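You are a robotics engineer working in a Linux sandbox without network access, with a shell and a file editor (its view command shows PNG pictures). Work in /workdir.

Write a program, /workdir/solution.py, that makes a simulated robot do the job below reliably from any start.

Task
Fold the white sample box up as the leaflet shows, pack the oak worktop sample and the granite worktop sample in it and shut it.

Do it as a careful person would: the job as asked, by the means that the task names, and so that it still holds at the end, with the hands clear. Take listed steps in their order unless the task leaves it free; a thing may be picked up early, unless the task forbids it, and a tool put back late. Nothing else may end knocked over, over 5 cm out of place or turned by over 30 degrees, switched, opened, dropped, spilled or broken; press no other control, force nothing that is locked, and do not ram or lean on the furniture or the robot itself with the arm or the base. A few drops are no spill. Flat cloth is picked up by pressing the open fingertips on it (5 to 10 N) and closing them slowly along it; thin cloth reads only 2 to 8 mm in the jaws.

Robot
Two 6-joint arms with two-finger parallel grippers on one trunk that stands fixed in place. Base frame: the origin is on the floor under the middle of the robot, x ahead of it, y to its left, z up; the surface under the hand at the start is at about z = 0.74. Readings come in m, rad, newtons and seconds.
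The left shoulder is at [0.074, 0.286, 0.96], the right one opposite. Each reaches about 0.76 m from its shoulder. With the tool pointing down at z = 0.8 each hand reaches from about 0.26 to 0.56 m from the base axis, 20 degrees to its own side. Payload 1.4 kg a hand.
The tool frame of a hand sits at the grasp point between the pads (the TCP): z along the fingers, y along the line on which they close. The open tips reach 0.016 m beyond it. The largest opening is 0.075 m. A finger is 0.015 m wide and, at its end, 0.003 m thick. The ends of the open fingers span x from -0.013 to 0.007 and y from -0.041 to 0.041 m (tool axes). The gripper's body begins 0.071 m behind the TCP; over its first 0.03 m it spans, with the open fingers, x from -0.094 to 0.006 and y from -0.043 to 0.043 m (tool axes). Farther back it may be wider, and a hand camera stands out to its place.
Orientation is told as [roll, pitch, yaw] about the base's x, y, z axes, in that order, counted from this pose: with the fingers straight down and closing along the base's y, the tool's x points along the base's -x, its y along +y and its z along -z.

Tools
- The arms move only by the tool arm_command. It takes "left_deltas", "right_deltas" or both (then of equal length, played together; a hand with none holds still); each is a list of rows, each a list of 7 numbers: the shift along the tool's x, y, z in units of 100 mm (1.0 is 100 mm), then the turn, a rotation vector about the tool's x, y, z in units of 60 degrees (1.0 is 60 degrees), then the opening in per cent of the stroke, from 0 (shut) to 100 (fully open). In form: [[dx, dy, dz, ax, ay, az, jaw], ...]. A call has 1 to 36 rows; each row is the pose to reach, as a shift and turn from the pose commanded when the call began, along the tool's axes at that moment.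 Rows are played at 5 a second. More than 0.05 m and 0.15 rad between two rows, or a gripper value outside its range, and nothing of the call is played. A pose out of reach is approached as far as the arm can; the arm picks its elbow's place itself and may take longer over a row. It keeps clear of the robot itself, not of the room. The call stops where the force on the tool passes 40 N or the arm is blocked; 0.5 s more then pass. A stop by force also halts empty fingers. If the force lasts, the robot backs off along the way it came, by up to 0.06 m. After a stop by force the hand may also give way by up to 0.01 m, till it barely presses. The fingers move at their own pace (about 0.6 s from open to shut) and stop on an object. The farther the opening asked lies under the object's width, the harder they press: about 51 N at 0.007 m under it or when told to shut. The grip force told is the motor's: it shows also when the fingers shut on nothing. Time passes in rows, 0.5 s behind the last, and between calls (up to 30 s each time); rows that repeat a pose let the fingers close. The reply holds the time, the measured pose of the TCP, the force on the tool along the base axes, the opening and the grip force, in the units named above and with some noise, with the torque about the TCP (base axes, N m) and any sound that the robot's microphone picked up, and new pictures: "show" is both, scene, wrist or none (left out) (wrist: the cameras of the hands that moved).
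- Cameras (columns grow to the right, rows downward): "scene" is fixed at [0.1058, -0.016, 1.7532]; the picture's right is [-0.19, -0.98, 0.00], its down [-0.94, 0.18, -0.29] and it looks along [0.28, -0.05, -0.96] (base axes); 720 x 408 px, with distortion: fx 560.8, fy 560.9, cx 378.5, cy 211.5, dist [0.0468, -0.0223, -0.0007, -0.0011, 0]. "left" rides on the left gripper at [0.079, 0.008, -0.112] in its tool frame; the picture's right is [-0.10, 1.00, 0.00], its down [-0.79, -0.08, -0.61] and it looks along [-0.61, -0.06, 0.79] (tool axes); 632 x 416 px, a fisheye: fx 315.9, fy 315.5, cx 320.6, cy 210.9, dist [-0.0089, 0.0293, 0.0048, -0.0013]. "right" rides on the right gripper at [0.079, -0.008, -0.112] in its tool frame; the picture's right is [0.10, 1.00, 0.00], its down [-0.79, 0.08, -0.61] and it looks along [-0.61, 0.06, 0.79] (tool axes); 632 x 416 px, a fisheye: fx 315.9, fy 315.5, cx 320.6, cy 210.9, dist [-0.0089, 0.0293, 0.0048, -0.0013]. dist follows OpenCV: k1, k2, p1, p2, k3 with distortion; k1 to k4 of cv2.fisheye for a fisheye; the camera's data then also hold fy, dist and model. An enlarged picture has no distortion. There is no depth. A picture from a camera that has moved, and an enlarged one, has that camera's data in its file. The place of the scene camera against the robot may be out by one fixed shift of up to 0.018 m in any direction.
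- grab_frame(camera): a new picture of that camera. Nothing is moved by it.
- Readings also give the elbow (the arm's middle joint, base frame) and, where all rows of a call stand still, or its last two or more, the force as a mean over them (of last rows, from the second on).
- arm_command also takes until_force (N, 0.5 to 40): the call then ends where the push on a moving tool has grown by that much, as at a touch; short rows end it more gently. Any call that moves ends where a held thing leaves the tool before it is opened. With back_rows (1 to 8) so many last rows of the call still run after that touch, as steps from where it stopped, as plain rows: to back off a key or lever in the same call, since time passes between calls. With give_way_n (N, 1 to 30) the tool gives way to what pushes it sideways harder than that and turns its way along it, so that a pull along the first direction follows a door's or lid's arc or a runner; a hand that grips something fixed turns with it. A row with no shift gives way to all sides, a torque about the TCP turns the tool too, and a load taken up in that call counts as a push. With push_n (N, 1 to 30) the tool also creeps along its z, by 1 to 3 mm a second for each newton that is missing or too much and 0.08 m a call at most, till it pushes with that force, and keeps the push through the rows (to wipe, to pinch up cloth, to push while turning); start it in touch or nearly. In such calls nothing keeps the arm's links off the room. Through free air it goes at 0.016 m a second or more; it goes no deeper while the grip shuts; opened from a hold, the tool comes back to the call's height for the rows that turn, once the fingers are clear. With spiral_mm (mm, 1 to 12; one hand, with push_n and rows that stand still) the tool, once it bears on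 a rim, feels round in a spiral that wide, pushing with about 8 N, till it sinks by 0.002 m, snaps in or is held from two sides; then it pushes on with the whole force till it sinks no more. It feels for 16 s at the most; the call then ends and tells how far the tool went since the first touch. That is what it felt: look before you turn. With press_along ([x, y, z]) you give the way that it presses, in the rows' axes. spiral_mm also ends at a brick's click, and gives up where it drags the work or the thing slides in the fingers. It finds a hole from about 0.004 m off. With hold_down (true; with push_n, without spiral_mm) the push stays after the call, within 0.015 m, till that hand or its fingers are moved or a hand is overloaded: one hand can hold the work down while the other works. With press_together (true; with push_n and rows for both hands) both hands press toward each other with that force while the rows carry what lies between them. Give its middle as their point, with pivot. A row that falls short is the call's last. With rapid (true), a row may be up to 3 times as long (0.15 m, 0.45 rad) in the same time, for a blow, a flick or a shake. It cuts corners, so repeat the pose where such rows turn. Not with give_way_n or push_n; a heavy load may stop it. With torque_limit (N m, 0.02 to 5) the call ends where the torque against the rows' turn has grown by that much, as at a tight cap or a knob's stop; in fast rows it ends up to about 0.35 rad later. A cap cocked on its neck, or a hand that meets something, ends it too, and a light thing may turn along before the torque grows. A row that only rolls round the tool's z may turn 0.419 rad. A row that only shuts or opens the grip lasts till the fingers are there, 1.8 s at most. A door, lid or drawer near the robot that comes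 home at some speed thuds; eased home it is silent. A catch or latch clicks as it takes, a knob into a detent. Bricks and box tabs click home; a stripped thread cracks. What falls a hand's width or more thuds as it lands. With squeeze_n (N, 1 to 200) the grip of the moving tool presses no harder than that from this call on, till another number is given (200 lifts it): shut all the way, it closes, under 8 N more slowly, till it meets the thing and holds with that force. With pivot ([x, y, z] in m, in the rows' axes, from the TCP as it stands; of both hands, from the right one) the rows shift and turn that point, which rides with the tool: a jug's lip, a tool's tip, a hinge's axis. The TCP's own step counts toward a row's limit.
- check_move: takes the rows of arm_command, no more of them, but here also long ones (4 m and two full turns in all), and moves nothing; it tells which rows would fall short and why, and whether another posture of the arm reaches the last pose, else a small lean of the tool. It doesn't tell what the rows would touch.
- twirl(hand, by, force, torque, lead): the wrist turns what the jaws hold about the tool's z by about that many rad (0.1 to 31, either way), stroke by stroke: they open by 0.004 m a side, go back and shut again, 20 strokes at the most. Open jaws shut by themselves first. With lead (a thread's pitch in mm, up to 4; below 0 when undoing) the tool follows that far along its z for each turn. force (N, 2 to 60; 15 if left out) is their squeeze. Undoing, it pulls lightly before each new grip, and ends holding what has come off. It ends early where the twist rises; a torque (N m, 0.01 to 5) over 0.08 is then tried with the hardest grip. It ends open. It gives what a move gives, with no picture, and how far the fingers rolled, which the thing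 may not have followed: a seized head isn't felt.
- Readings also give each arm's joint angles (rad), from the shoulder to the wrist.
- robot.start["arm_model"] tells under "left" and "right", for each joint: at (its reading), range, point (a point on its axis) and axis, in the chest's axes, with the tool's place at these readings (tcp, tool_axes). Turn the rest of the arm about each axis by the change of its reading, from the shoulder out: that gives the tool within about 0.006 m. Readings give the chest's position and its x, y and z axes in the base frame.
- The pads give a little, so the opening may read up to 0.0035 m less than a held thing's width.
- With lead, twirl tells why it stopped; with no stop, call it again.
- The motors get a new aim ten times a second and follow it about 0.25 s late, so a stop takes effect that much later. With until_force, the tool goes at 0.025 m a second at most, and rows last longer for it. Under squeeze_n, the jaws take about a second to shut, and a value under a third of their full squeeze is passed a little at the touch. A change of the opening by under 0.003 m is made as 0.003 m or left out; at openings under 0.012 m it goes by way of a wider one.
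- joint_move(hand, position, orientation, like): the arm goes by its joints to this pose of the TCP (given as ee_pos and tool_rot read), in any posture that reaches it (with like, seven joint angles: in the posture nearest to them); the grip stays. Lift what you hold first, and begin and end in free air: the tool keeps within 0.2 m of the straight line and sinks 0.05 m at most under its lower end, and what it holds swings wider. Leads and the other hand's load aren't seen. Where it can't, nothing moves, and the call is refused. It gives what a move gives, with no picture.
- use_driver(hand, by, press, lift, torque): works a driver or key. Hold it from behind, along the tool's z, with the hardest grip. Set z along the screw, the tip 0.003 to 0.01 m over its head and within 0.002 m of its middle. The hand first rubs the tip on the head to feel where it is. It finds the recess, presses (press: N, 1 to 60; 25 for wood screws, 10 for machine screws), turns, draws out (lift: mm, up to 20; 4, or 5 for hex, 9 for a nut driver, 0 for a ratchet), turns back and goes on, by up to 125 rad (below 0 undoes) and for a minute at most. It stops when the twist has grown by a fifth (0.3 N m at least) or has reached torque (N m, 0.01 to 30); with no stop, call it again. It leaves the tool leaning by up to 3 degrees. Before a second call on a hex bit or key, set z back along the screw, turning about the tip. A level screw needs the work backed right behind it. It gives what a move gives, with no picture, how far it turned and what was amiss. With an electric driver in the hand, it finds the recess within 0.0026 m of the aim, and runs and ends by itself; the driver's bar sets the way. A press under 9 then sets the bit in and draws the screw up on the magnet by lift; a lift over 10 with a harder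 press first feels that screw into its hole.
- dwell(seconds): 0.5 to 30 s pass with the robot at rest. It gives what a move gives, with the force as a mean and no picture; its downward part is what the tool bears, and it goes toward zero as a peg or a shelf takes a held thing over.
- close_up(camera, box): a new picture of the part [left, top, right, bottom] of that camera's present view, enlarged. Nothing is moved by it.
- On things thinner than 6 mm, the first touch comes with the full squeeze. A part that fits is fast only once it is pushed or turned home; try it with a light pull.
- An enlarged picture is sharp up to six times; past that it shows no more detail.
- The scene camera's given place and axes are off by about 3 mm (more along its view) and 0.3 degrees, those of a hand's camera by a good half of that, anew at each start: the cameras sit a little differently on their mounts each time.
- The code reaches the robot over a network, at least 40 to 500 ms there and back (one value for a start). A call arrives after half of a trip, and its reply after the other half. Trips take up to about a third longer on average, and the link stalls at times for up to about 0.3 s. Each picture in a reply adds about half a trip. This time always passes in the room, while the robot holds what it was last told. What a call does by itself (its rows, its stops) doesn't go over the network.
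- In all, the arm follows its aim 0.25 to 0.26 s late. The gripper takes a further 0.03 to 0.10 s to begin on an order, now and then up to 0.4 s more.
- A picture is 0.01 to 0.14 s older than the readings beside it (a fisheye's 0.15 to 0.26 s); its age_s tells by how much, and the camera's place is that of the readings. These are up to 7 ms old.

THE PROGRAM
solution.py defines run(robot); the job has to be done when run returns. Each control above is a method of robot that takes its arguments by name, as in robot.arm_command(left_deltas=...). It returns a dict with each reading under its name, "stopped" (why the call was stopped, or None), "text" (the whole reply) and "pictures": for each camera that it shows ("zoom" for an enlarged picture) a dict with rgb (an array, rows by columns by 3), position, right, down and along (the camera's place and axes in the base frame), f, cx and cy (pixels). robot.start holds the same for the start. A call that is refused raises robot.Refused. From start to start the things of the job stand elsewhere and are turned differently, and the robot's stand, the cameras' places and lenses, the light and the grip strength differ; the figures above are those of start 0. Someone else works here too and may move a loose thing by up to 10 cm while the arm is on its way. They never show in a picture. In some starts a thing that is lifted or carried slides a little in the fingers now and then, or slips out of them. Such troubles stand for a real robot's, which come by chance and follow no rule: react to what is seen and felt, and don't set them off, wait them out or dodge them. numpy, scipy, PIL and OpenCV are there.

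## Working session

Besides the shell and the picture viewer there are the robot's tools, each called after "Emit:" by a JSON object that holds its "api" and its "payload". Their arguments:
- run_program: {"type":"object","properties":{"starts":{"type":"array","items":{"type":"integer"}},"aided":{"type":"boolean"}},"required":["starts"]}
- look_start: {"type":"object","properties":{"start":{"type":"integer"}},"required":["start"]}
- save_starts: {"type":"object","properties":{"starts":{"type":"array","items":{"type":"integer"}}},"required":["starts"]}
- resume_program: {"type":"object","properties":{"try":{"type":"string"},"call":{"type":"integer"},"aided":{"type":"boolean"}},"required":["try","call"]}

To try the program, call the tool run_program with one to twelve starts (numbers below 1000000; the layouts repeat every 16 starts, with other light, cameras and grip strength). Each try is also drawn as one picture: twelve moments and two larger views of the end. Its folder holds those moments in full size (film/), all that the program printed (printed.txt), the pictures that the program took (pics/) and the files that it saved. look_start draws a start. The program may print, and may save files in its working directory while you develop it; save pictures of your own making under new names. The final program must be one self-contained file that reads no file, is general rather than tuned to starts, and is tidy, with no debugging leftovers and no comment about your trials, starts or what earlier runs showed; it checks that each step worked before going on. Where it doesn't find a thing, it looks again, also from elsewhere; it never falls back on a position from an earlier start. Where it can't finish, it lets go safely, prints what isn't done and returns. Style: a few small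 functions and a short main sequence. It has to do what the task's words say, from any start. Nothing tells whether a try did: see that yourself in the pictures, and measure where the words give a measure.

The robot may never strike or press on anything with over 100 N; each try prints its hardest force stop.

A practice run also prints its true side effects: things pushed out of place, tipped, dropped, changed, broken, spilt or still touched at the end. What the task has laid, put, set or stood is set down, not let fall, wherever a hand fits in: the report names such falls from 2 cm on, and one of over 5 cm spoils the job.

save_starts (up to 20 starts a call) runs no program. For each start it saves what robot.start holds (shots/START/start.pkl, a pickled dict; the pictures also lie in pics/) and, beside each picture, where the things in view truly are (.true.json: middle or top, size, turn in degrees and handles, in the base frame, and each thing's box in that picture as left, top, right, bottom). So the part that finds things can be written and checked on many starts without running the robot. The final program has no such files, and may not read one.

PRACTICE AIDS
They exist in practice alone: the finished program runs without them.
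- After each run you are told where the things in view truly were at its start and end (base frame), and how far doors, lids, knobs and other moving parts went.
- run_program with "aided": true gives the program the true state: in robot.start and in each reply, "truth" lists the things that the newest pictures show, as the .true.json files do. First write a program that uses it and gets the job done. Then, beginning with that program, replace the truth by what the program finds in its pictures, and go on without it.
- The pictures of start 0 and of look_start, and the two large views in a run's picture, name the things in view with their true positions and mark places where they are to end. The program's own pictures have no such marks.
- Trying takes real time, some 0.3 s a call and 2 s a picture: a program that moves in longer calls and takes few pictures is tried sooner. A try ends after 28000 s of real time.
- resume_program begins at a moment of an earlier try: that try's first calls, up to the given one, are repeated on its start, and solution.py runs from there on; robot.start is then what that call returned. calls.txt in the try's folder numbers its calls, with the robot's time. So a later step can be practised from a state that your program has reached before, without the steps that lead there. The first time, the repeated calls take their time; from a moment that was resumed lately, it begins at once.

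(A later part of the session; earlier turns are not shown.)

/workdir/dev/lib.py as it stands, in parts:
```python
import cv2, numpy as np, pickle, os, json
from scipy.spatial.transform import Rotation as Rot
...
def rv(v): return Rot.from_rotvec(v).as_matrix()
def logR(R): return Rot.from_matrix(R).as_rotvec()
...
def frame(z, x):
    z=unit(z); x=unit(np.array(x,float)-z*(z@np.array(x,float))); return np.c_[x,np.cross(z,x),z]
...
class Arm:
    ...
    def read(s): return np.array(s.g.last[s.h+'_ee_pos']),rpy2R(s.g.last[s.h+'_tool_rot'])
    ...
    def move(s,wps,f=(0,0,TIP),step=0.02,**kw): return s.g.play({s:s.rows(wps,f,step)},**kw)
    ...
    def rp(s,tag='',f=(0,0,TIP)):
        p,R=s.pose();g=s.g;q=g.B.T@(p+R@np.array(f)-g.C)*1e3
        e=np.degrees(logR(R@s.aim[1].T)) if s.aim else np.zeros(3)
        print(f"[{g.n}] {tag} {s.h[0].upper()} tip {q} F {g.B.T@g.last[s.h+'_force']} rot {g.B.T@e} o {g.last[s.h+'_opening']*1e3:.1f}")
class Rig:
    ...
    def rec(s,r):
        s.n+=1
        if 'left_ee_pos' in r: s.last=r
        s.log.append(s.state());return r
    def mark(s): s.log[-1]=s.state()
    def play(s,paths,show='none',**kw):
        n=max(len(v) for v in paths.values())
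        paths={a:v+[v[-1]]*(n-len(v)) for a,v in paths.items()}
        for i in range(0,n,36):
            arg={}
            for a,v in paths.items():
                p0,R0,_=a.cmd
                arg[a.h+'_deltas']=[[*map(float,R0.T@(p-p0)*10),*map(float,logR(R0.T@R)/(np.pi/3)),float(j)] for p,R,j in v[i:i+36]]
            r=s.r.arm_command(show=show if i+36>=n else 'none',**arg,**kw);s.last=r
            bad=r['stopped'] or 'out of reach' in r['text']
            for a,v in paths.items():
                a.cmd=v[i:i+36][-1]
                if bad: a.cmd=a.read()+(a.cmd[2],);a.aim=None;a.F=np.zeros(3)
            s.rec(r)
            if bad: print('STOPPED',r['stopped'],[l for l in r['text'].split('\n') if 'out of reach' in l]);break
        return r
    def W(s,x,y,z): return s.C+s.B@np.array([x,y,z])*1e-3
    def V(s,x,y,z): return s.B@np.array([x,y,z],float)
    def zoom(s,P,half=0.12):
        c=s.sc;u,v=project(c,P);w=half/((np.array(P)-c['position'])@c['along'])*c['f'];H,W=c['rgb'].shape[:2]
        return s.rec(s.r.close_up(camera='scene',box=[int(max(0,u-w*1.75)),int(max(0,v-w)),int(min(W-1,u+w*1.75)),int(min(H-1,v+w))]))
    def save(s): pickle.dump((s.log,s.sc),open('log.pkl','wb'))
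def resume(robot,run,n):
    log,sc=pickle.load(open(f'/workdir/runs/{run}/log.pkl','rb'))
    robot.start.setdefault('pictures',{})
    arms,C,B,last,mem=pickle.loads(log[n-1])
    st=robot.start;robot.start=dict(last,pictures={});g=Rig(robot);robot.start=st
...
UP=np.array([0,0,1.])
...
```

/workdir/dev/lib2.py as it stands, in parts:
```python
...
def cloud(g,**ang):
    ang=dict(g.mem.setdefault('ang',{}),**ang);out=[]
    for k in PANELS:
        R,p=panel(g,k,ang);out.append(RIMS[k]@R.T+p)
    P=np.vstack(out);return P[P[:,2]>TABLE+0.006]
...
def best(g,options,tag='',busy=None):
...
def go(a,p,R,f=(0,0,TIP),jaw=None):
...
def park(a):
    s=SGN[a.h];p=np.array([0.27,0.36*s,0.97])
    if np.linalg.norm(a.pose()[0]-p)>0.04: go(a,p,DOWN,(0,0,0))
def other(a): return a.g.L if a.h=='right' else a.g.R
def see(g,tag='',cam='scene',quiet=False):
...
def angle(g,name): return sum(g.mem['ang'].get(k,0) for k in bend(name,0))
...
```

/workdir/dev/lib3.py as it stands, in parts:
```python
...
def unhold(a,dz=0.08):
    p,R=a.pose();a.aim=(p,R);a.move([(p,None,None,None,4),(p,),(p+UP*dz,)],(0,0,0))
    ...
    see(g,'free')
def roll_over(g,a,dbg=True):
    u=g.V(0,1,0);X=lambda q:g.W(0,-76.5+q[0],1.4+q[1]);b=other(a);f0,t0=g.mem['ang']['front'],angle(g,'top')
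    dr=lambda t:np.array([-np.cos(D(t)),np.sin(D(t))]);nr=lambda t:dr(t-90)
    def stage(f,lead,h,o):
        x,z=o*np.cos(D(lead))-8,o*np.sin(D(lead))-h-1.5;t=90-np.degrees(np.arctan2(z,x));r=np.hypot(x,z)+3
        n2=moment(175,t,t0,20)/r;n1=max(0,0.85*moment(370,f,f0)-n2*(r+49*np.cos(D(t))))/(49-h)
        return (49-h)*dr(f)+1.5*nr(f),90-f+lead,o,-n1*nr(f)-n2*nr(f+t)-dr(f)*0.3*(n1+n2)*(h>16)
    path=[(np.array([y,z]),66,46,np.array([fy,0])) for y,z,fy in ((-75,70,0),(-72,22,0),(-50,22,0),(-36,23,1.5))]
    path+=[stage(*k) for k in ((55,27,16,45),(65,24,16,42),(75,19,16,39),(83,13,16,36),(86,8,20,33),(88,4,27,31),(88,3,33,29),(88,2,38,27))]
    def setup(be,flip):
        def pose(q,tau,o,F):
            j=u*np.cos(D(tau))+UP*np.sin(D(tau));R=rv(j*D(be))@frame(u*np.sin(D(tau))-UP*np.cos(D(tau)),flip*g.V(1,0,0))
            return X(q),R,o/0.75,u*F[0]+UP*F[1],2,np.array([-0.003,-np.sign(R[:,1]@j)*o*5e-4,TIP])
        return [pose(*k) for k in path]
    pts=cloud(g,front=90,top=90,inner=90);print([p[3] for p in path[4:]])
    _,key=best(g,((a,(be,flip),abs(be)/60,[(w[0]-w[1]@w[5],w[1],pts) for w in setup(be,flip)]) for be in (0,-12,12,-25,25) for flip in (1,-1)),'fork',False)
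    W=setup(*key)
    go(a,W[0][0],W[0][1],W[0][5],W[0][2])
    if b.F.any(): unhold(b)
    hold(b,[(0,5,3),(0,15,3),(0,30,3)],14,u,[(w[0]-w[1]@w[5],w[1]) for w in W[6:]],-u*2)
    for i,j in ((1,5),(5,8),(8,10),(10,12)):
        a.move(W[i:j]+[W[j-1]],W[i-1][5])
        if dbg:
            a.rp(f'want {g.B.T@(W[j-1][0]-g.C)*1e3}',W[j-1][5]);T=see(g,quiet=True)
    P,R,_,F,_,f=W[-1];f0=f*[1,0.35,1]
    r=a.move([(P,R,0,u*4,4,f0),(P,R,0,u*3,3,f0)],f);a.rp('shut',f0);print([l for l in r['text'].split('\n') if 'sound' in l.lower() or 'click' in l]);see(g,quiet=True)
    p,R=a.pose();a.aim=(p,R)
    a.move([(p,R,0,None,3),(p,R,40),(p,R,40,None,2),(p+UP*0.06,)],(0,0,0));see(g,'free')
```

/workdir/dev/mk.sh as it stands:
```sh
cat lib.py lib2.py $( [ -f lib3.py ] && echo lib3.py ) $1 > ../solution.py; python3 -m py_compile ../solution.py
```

```bash
cd /workdir/dev; python3 - <<'E'
s=open('lib3.py').read()
i=s.index("def roll_over")
s=s[:i]+'''def roll_over(g,a,dbg=True):
    u=g.V(0,1,0);X=lambda q:g.W(0,-76.5+q[0],1.4+q[1]);b=other(a);f0,t0=g.mem['ang']['front'],angle(g,'top')
    dr=lambda t:np.array([-np.cos(D(t)),np.sin(D(t))]);nr=lambda t:dr(t-90);jx=lambda t:dr(180-t)
    lower=lambda f:33*dr(f)+1.5*nr(f)
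    upper=lambda f,t:49*dr(f)+6.8*dr(f+max(t/12,t-120))+21*dr(f+t)+1.5*nr(f+t)
    def both(f,t):
        c=upper(f,t)-lower(f);return lower(f),np.degrees(np.arctan2(c[1],c[0])),np.linalg.norm(c)
    _,tau,o=both(78,92);off=o*jx(tau)
    path=[(upper(f0,t0)-off+d,tau,o,np.zeros(2)) for d in ([-25,45],[-22,0])]
    path+=[(upper(f,t)-off,tau,o,-n*nr(f+t)) for f,t,n in ((f0,t0,0),(60,64,1),(72,75,2.5))]
    path+=[both(f,t)+(np.array(F),) for f,t,F in ((78,92,(1.5,-4.5)),(84,104,(3,-5)),(89,116,(4,-5)),(90,128,(4.5,-5)),(90,140,(4.5,-5)),(90,152,(4.5,-5)),(90,164,(4.5,-5)),(90,174,(4.5,-5)))]
    print([(round(p[1]),round(p[2])) for p in path[5:]])
    def setup(be,flip):
        def pose(q,tau,o,F):
            j=u*np.cos(D(tau))+UP*np.sin(D(tau));R=rv(j*D(be))@frame(u*np.sin(D(tau))-UP*np.cos(D(tau)),flip*g.V(1,0,0))
            return X(q),R,o/0.75,u*F[0]+UP*F[1],2,np.array([-0.003,-np.sign(R[:,1]@j)*o*5e-4,TIP])
        return [pose(*k) for k in path]
    pts=cloud(g,front=90,top=90,inner=90)
    _,key=best(g,((a,(be,flip),abs(be)/60,[(w[0]-w[1]@w[5],w[1],pts) for w in setup(be,flip)]) for be in (0,-12,12,-25,25) for flip in (1,-1)),'fork')
    W=setup(*key)
    go(a,W[0][0],W[0][1],W[0][5],W[0][2])
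    for i,j in ((1,6),(6,9),(9,11),(11,13)):
        a.move(W[i:j]+[W[j-1]],W[i-1][5])
        if dbg:
            a.rp(f'want {g.B.T@(W[j-1][0]-g.C)*1e3}',W[j-1][5]);T=see(g,quiet=True)
    P,R,_,F,_,f=W[-1];f0=f*[1,0.7,1];R=frame(-UP,R[:,0])
    for F in (4,10,16):
        r=a.move([(P,R,0,u*4-UP*F,3,f0),(P,R,0,u*4-UP*F,2,f0)],f0);a.rp('shut',f0);print([l for l in r['text'].split('\\n') if 'sound' in l.lower() or 'click' in l]);see(g,quiet=True)
    p,R=a.pose();a.aim=(p,R)
    a.move([(p,R,0,None,3),(p,R,40),(p,R,40,None,2),(p+UP*0.06,)],(0,0,0));see(g,'free')
'''
open('lib3.py','w').write(s)
E
cat > g1.py <<'E'
FROM=('053_start8',162)
def main(g,W,V,L,R):
    roll_over(g,R)
    unhold(L);park(R);g.zoom(W(0,-70,0),0.1)
E
sh mk.sh g1.py
```

```text
(no output)
```

Emit:
{"api": "resume_program", "payload": {"try": "053_start8", "call": 162, "aided": true}}

```text
start 8: the program ran to its end; ended at 378 s after 20 calls; force stops 0; side effects: none; picture: runs/054_start8/film.png
truly, at the start (base frame, m): white sample box middle [0.435, -0.031, 0.741], turned 4.0 degrees; oak worktop sample middle [0.518, 0.355, 0.75], turned 154.0 degrees; white sample box inside top [0.435, -0.03, 0.743], turned 4.0 degrees; granite worktop sample middle [0.533, -0.407, 0.75], turned 36.0 degrees; white sample box left lid wing middle [0.321, 0.162, 0.741], turned to 0.0 degrees (shut 90.0, open 0.0); white sample box left front ear middle [0.331, -0.141, 0.741], turned to -0.0 degrees (shut 90.0, open 0.0); white sample box lid middle [0.421, 0.165, 0.741], turned to 0.0 degrees (shut 90.0, open 0.0); white sample box lid flap middle [0.415, 0.257, 0.741], turned to 0.0 degrees (shut 90.0, open 0.0); white sample box inner wall middle [0.446, -0.188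, 0.741], turned to 0.0 degrees (shut 90.0, open 0.0); white sample box wall top middle [0.444, -0.16, 0.741], turned to -0.0 degrees (shut 90.0, open 0.0); white sample box left back ear middle [0.317, 0.061, 0.741], turned to 0.0 degrees (shut 90.0, open 0.0); white sample box back wall middle [0.428, 0.07, 0.741], turned to -0.0 degrees (shut 90.0, open 0.0); white sample box front wall middle [0.442, -0.132, 0.741], turned to -0.0 degrees (shut 90.0, open 0.0); white sample box left side middle [0.324, -0.039, 0.741], turned to 0.0 degrees (shut 90.0, open 0.0); white sample box right lid wing middle [0.521, 0.176, 0.741], turned to 0.0 degrees (shut 90.0, open 0.0); white sample box right back ear middle [0.539, 0.077, 0.741], turned to 0.0 degrees (shut 90.0, open 0.0)
truly, at the end (base frame, m): white sample box middle [0.41, -0.013, 0.742], turned 2.0 degrees; oak worktop sample middle [0.518, 0.355, 0.75], turned 154.0 degrees; white sample box inside top [0.41, -0.011, 0.743], turned 2.0 degrees; granite worktop sample middle [0.533, -0.407, 0.75], turned 36.0 degrees; white sample box lid middle [0.402, 0.184, 0.741], turned to 0.0 degrees (shut 90.0, open 0.0); white sample box back wall middle [0.406, 0.088, 0.742], turned to -0.1 degrees (shut 90.0, open 0.0); white sample box right lid wing middle [0.502, 0.191, 0.742], turned to 0.1 degrees (shut 90.0, open 0.0); white sample box right back ear middle [0.497, 0.091, 0.766], turned to -5.1 degrees (shut 90.0, open 0.0); white sample box lid flap middle [0.398, 0.276, 0.742], turned to 0.1 degrees (shut 90.0, open 0.0); white sample box left lid wing middle [0.301, 0.183, 0.742], turned to 0.1 degrees (shut 90.0, open 0.0); white sample box left back ear middle [0.314, 0.084, 0.766], turned to -6.5 degrees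 (shut 90.0, open 0.0); white sample box right side middle [0.499, -0.009, 0.766], turned to 83.4 degrees (shut 90.0, open 0.0); white sample box left side middle [0.321, -0.017, 0.766], turned to 84.4 degrees (shut 90.0, open 0.0); white sample box right front ear middle [0.473, -0.086, 0.769], turned to 85.8 degrees (shut 90.0, open 0.0); white sample box inner wall middle [0.413, -0.104, 0.802], turned to 76.1 degrees (shut 90.0, open 0.0); white sample box left front ear middle [0.353, -0.09, 0.769], turned to 87.2 degrees (shut 90.0, open 0.0)
truly, parts that move: white sample box left lid wing turns from 90 (shut) to 0 (open) degrees: 0 at the start, 0 to 0.1 on the way, 0.1 at the end; white sample box left front ear turns from 90 (shut) to 0 (open) degrees: -0 at the start, -0 to 98.6 on the way, 87.2 at the end; white sample box lid turns from 90 (shut) to 0 (open) degrees: 0 at the start, 0 to 0.6 on the way, 0 at the end; white sample box lid flap turns from 90 (shut) to 0 (open) degrees: 0 at the start, 0 to 0.1 on the way, 0.1 at the end; white sample box inner wall turns from 90 (shut) to 0 (open) degrees: 0 at the start, 0 to 128.2 on the way, 76.1 at the end; white sample box wall top turns from 90 (shut) to 0 (open) degrees: -0 at the start, -0 to 26.7 on the way, 11.7 at the end; white sample box left back ear turns from 90 (shut) to 0 (open) degrees: 0 at the start, -6.5 to 0 on the way, -6.5 at the end; white sample box back wall turns from 90 (shut) to 0 (open) degrees: -0 at the start, -0.9 to 1.1 on the way, -0.1 at the end
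[(57, 33), (45, 30), (35, 27), (28, 23), (21, 20), (14, 17), (5, 14), (-4, 11)]
 plan fork right (0, -1) m 0.47 c 59
[164] want [  0.  -84.8  33.4] R tip [ -1.2 -86.3  28.8] F [ 0.5 -1.6  4. ] rot [-0.6 -0.1 -0.1] o 33.9
[165]  moved [0. 0. 1.] 0 top=6 inner=90 front=76 rfe=87
STOPPED stopped in row 9 (right hand): the held thing left the tool; the commanded pose is now the measured one []
[166] want [  0.  -78.   34.4] R tip [ -0.6 -76.8  35. ] F [ 0.8 -0.4  0.7] rot [0. 0. 0.] o 22.7
[167]  moved [-1.  0.  1.] 0 top=9 inner=112 front=90 lfe=90 rfe=90
[168] want [  0.  -78.   34.4] R tip [  2.6 -60.6  38.7] F [-3.6 -3.7  5.1] rot [ 3.8 -0.4  0.5] o 18.3
[169]  moved [ 1.5 15.   1. ] 1 top=10 inner=119 front=90 lfe=90 rfe=90
[170] want [  0.  -78.   34.4] R tip [  4.8 -51.6  40.9] F [-2.7 -4.3  7.3] rot [ 6.  -0.8  0.3] o 15.1
[171]  moved [ 3.8 22.9  1. ] 0 top=18 inner=124 front=90 lfe=90 rfe=90 ls=85 rs=85
[172] shut R tip [  5.9 -52.8  41.2] F [3.2 0.1 6. ] rot [ 4.8 -1.3  0.3] o 12.0
[]
[173]  moved [ 3.8 22.9  1. ] 0 top=22 inner=128 front=90 lfe=90 rfe=90 ls=86 rs=86
[174] shut R tip [  5.5 -53.8  40.1] F [ 1.8  0.2 12.9] rot [ 4.7 -1.4  0.3] o 11.3
[]
[175]  moved [ 3.8 22.9  2. ] 0 top=25 inner=128 front=90 lfe=90 rfe=90 ls=87 rs=87
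[176] shut R tip [  5.3 -54.4  39.6] F [-1.7 -0.6 18.8] rot [ 4.7 -1.3  0.3] o 10.8
[]
[177]  moved [ 3.8 22.9  2. ] 0 top=27 inner=128 front=90 lfe=90 rfe=90 ls=87 rs=87
[179] free moved [ 3.8 22.9  2. ] 0 inner=76 top=12 front=52
```

```bash
cd /workdir/dev; cat > t.py <<'E'
exec(open('lib.py').read())
log,sc=pickle.load(open('/workdir/runs/054_start8/log.pkl','rb'))
for n in (155,157,159,161,164,166,168,170,176):
    arms,C,B,last,mem=pickle.loads(log[n-1]);d=arms[0]
    print(n,last['time_s'],'L',np.array(last['left_ee_pos'])*1e3,last['left_force'],'cmd',d['cmd'][0]*1e3,'Rgrip',last['right_grasp_force'])
print(pickle.loads(log[165])[3]['text'][:900])
E
python3 t.py
```

```text
155 335.9 L [395.  176.4 757.8] [1.1, 0.5, 12.6] cmd [374.6 178.2 736.4] Rgrip 0.1
157 342.4 L [395.1 176.1 757.9] [0.3, -0.5, 12.4] cmd [374.6 178.2 736.4] Rgrip 12.6
159 345.3 L [395.1 176.2 757.8] [0.3, 0.7, 12.5] cmd [374.6 178.2 736.4] Rgrip 14.4
161 348.6 L [395.1 176.1 757.9] [0.0, 1.1, 12.8] cmd [374.6 178.2 736.4] Rgrip 0.1
164 356.0 L [395.  176.1 758.1] [-0.3, 0.7, 12.2] cmd [374.6 178.2 736.4] Rgrip 0.7
166 358.9 L [395.4 177.1 759.2] [-0.1, -0.4, 0.5] cmd [374.6 178.2 736.4] Rgrip 2.9
168 361.0 L [395.5 177.8 759. ] [0.5, -1.3, 0.3] cmd [374.6 178.2 736.4] Rgrip 17.9
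170 363.7 L [395.6 178.1 758.9] [0.1, 0.1, 0.1] cmd [374.6 178.2 736.4] Rgrip 30.5
176 369.4 L [395.6 178.  758.9] [-0.2, 0.5, 1.2] cmd [374.6 178.2 736.4] Rgrip 54.4
time_s: 358.9
left_ee_pos: [0.3954, 0.1771, 0.7592]
left_tool_rot: [-0.045, -0.312, -1.517]
left_force: [-0.1, -0.4, 0.5]
left_mean force: [0.18, 0.99, 12.24]
left_ft_torque: [-0.01, -0.01, -0.01]
left_opening: 0.0
left_grasp_force: 41.9
left_joint angles: [0.319, 0.607, 0.0, 1.955, 0.506, 1.264, -1.192]
left_elbow: [0.222, 0.2459, 1.1771]
right_ee_pos: [0.4081, -0.1106, 0.7973]
right_tool_rot: [0.546, -0.011, 0.075]
right_force: [0.8, -0.4, 0.7]
right_mean force: [0.78, -4.59, 2.53]
right_ft_torque: [-0.07, 0.03, 0.0]
right_opening: 0.0227
right_grasp_force: 2.9
right_joint angles: [0.262, 0.724, 0.0, 1.695, 0.6, 1.037, 0.216]
right_elbow: [0.2482, -0.25, 1.1581]
right joints allow a turn about the tool's z of: [1.92, -2.269]
chest position: [-0.0, -0.0, 0.96]
chest axes: [[1.0, 0.0, 0.0], [0.0, 1.0, 0.0], [0.0, 0.0, 1.0]]
stopped in row 9 (right hand): the held thing left the tool; the
```

```bash
cd /workdir/dev; python3 - <<'E'
s=open('lib.py').read()
i=s.index("    def play(s,paths");j=s.index("    def W(s,x,y,z)")
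s=s[:i]+'''    def play(s,paths,show='none',**kw):
        arms=(s.L,s.R);n=max(len(v) for v in paths.values());moving=list(paths);again=4
        todo=[[paths[a][min(i,len(paths[a])-1)] if a in paths else a.cmd for a in arms] for i in range(n)]
        while todo:
            rows=[];prev=[a.cmd for a in arms]
            for row in todo:
                W=[logR(q[1]@p[1].T) for p,q in zip(prev,row)]
                n=int(np.ceil(max(1,*[np.linalg.norm(q[0]-p[0])/0.048 for p,q in zip(prev,row)],*[np.linalg.norm(w)/0.145 for w in W])))
                rows+=[[(p[0]+(q[0]-p[0])*i/n,rv(w*i/n)@p[1],q[2]) for p,q,w in zip(prev,row,W)] for i in range(1,n+1)];prev=row
            now,todo=rows[:36],rows[36:];arg={}
            for k,a in enumerate(arms):
                p0,R0,_=a.cmd
                if a in moving: arg[a.h+'_deltas']=[[*map(float,R0.T@(p-p0)*10),*map(float,logR(R0.T@R)/(np.pi/3)),float(j)] for p,R,j in (r[k] for r in now)]
            r=s.r.arm_command(show='none' if todo else show,**arg,**kw);s.last=r;why=r['stopped']
            for k,a in enumerate(arms): a.cmd=a.read()+(now[-1][k][2],) if why else now[-1][k]
            if why: print('STOPPED',why[:70])
            if 'out of reach' in r['text']: print([l[:170] for l in r['text'].split('\\n') if 'out of reach' in l])
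            if why and 'left the tool' in why and again:
                again-=1;todo=rows[max(0,int(re.search(r'row (\\d+)',why)[1])-2):];moving=arms;kw={}
            elif why or 'out of reach' in r['text']:
                todo=[]
                for a in arms if why else moving: a.cmd=a.read()+(a.cmd[2],);a.aim=None;a.F=np.zeros(3)
            s.rec(r)
        return r
'''+s[j:]
s=s.replace("import cv2, numpy as np, pickle, os, json","import cv2, numpy as np, pickle, os, json, re")
open('lib.py','w').write(s)
s=open('lib3.py').read()
s=s.replace("lower=lambda f:33*dr(f)","lower=lambda f:27*dr(f)").replace("+21*dr(f+t)","+27*dr(f+t)")
s=s.replace("((78,92,(1.5,-4.5)),(84,104,(3,-5)),(89,116,(4,-5)),(90,128,(4.5,-5)),(90,140,(4.5,-5)),(90,152,(4.5,-5)),(90,164,(4.5,-5)),(90,174,(4.5,-5)))","((78,92,(1,-3)),(84,104,(2,-3.5)),(89,116,(2.5,-4)),(90,128,(3,-4)),(90,140,(3,-5)),(90,152,(3,-5)),(90,164,(3,-5)),(90,174,(3,-5)))")
open('lib3.py','w').write(s)
E
sh mk.sh g1.py
```

```text
(no output)
```

Emit:
{"api": "resume_program", "payload": {"try": "053_start8", "call": 162, "aided": true}}

```text
start 8: the program ran to its end; ended at 378 s after 20 calls; force stops 0; side effects: none; picture: runs/055_start8/film.png
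truly, at the start (base frame, m): white sample box middle [0.435, -0.031, 0.741], turned 4.0 degrees; oak worktop sample middle [0.518, 0.355, 0.75], turned 154.0 degrees; white sample box inside top [0.435, -0.03, 0.743], turned 4.0 degrees; granite worktop sample middle [0.533, -0.407, 0.75], turned 36.0 degrees; white sample box left lid wing middle [0.321, 0.162, 0.741], turned to 0.0 degrees (shut 90.0, open 0.0); white sample box left front ear middle [0.331, -0.141, 0.741], turned to -0.0 degrees (shut 90.0, open 0.0); white sample box lid middle [0.421, 0.165, 0.741], turned to 0.0 degrees (shut 90.0, open 0.0); white sample box lid flap middle [0.415, 0.257, 0.741], turned to 0.0 degrees (shut 90.0, open 0.0); white sample box inner wall middle [0.446, -0.188, 0.741], turned to 0.0 degrees (shut 90.0, open 0.0); white sample box wall top middle [0.444, -0.16, 0.741], turned to -0.0 degrees (shut 90.0, open 0.0); white sample box left back ear middle [0.317, 0.061, 0.741], turned to 0.0 degrees (shut 90.0, open 0.0); white sample box back wall middle [0.428, 0.07, 0.741], turned to -0.0 degrees (shut 90.0, open 0.0); white sample box front wall middle [0.442, -0.132, 0.741], turned to -0.0 degrees (shut 90.0, open 0.0); white sample box left side middle [0.324, -0.039, 0.741], turned to 0.0 degrees (shut 90.0, open 0.0); white sample box right lid wing middle [0.521, 0.176, 0.741], turned to 0.0 degrees (shut 90.0, open 0.0); white sample box right back ear middle [0.539, 0.077, 0.741], turned to 0.0 degrees (shut 90.0, open 0.0)
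truly, at the end (base frame, m): white sample box middle [0.407, -0.036, 0.742], turned 2.0 degrees; oak worktop sample middle [0.518, 0.355, 0.75], turned 154.0 degrees; white sample box inside top [0.406, -0.034, 0.743], turned 2.0 degrees; granite worktop sample middle [0.533, -0.407, 0.75], turned 36.0 degrees; white sample box lid middle [0.399, 0.161, 0.741], turned to 0.2 degrees (shut 90.0, open 0.0); white sample box lid flap middle [0.396, 0.253, 0.742], turned to 0.1 degrees (shut 90.0, open 0.0); white sample box left lid wing middle [0.298, 0.16, 0.742], turned to 0.1 degrees (shut 90.0, open 0.0); white sample box right lid wing middle [0.5, 0.168, 0.742], turned to 0.1 degrees (shut 90.0, open 0.0); white sample box back wall middle [0.403, 0.065, 0.742], turned to -0.3 degrees (shut 90.0, open 0.0); white sample box left back ear middle [0.311, 0.061, 0.766], turned to -6.5 degrees (shut 90.0, open 0.0); white sample box right back ear middle [0.494, 0.068, 0.766], turned to -5.1 degrees (shut 90.0, open 0.0); white sample box left side middle [0.318, -0.039, 0.766], turned to 84.4 degrees (shut 90.0, open 0.0); white sample box right side middle [0.496, -0.033, 0.766], turned to 83.4 degrees (shut 90.0, open 0.0); white sample box left front ear middle [0.35, -0.113, 0.769], turned to 87.2 degrees (shut 90.0, open 0.0); white sample box inner wall middle [0.41, -0.122, 0.798], turned to 72.9 degrees (shut 90.0, open 0.0); white sample box right front ear middle [0.47, -0.109, 0.769], turned to 85.8 degrees (shut 90.0, open 0.0)
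truly, parts that move: white sample box left lid wing turns from 90 (shut) to 0 (open) degrees: 0 at the start, 0 to 0.1 on the way, 0.1 at the end; white sample box left front ear turns from 90 (shut) to 0 (open) degrees: -0 at the start, -0 to 90.8 on the way, 87.2 at the end; white sample box lid turns from 90 (shut) to 0 (open) degrees: 0 at the start, 0 to 1.7 on the way, 0.2 at the end; white sample box lid flap turns from 90 (shut) to 0 (open) degrees: 0 at the start, 0 to 0.1 on the way, 0.1 at the end; white sample box inner wall turns from 90 (shut) to 0 (open) degrees: 0 at the start, 0 to 124.7 on the way, 72.9 at the end; white sample box wall top turns from 90 (shut) to 0 (open) degrees: -0 at the start, -0 to 55 on the way, 28.4 at the end; white sample box left back ear turns from 90 (shut) to 0 (open) degrees: 0 at the start, -6.5 to 0 on the way, -6.5 at the end; white sample box back wall turns from 90 (shut) to 0 (open) degrees: -0 at the start, -2.2 to -0 on the way, -0.3 at the end
[(57, 42), (45, 37), (34, 33), (28, 28), (21, 24), (14, 20), (5, 15), (-4, 11)]
 plan fork right (0, -1) m 0.47 c 56
[164] want [ -0.  -83.6  27.5] R tip [ -2.5 -84.8  23.7] F [ 0.2 -1.6  3.2] rot [-0.5  0.4 -0.1] o 41.9
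[165]  moved [0. 0. 1.] 0 top=5 inner=88 front=77 rfe=87
[166] want [  0.  -78.   28.4] R tip [ -1.2 -75.8  29.6] F [-0.4 -3.7  2.8] rot [1.3 0.3 0.2] o 28.6
[167]  moved [0. 0. 1.] 0 top=9 inner=111 front=91 lfe=91 rfe=91
[168] want [  0.  -78.   28.4] R tip [ -1.6 -75.1  33.4] F [-5.9 -5.2  7.3] rot [1.3 0.6 0.3] o 21.6
[169]  moved [0. 0. 1.] 0 top=15 inner=119 front=90 lfe=90 rfe=90
[170] want [  0.  -78.   28.4] R tip [ -1.  -73.4  34.8] F [-3.1 -5.9  8.2] rot [2.6 0.8 0. ] o 16.1
[171]  moved [0. 0. 1.] 0 top=31 inner=122 front=90 lfe=90 rfe=90 ls=86 rs=86
[172] shut R tip [ -0.8 -74.   35.2] F [ 3.4 -2.   7. ] rot [1.2 0.1 0.2] o 10.4
[]
[173]  moved [0. 0. 1.] 0 top=44 inner=125 front=90 lfe=90 rfe=90 ls=87 rs=87
[174] shut R tip [ -1.4 -75.2  33.2] F [-1.1 -3.2 13.3] rot [0.7 0.1 0.2] o 8.3
[]
[175]  moved [0. 0. 2.] 0 top=53 inner=124 front=91 lfe=90 rfe=90 back=-1 ls=88 rs=88
[176] shut R tip [ -1.6 -75.5  32.6] F [ 1.4 -2.3 19.9] rot [0.6 0.1 0.2] o 8.1
[]
[177]  moved [0. 0. 2.] 0 tilt 1 top=55 inner=123 lid=2 front=91 lfe=90 rfe=90 back=-2 ls=88 rs=88
[179] free moved [0. 0. 2.] 0 inner=73 top=28 front=52
```

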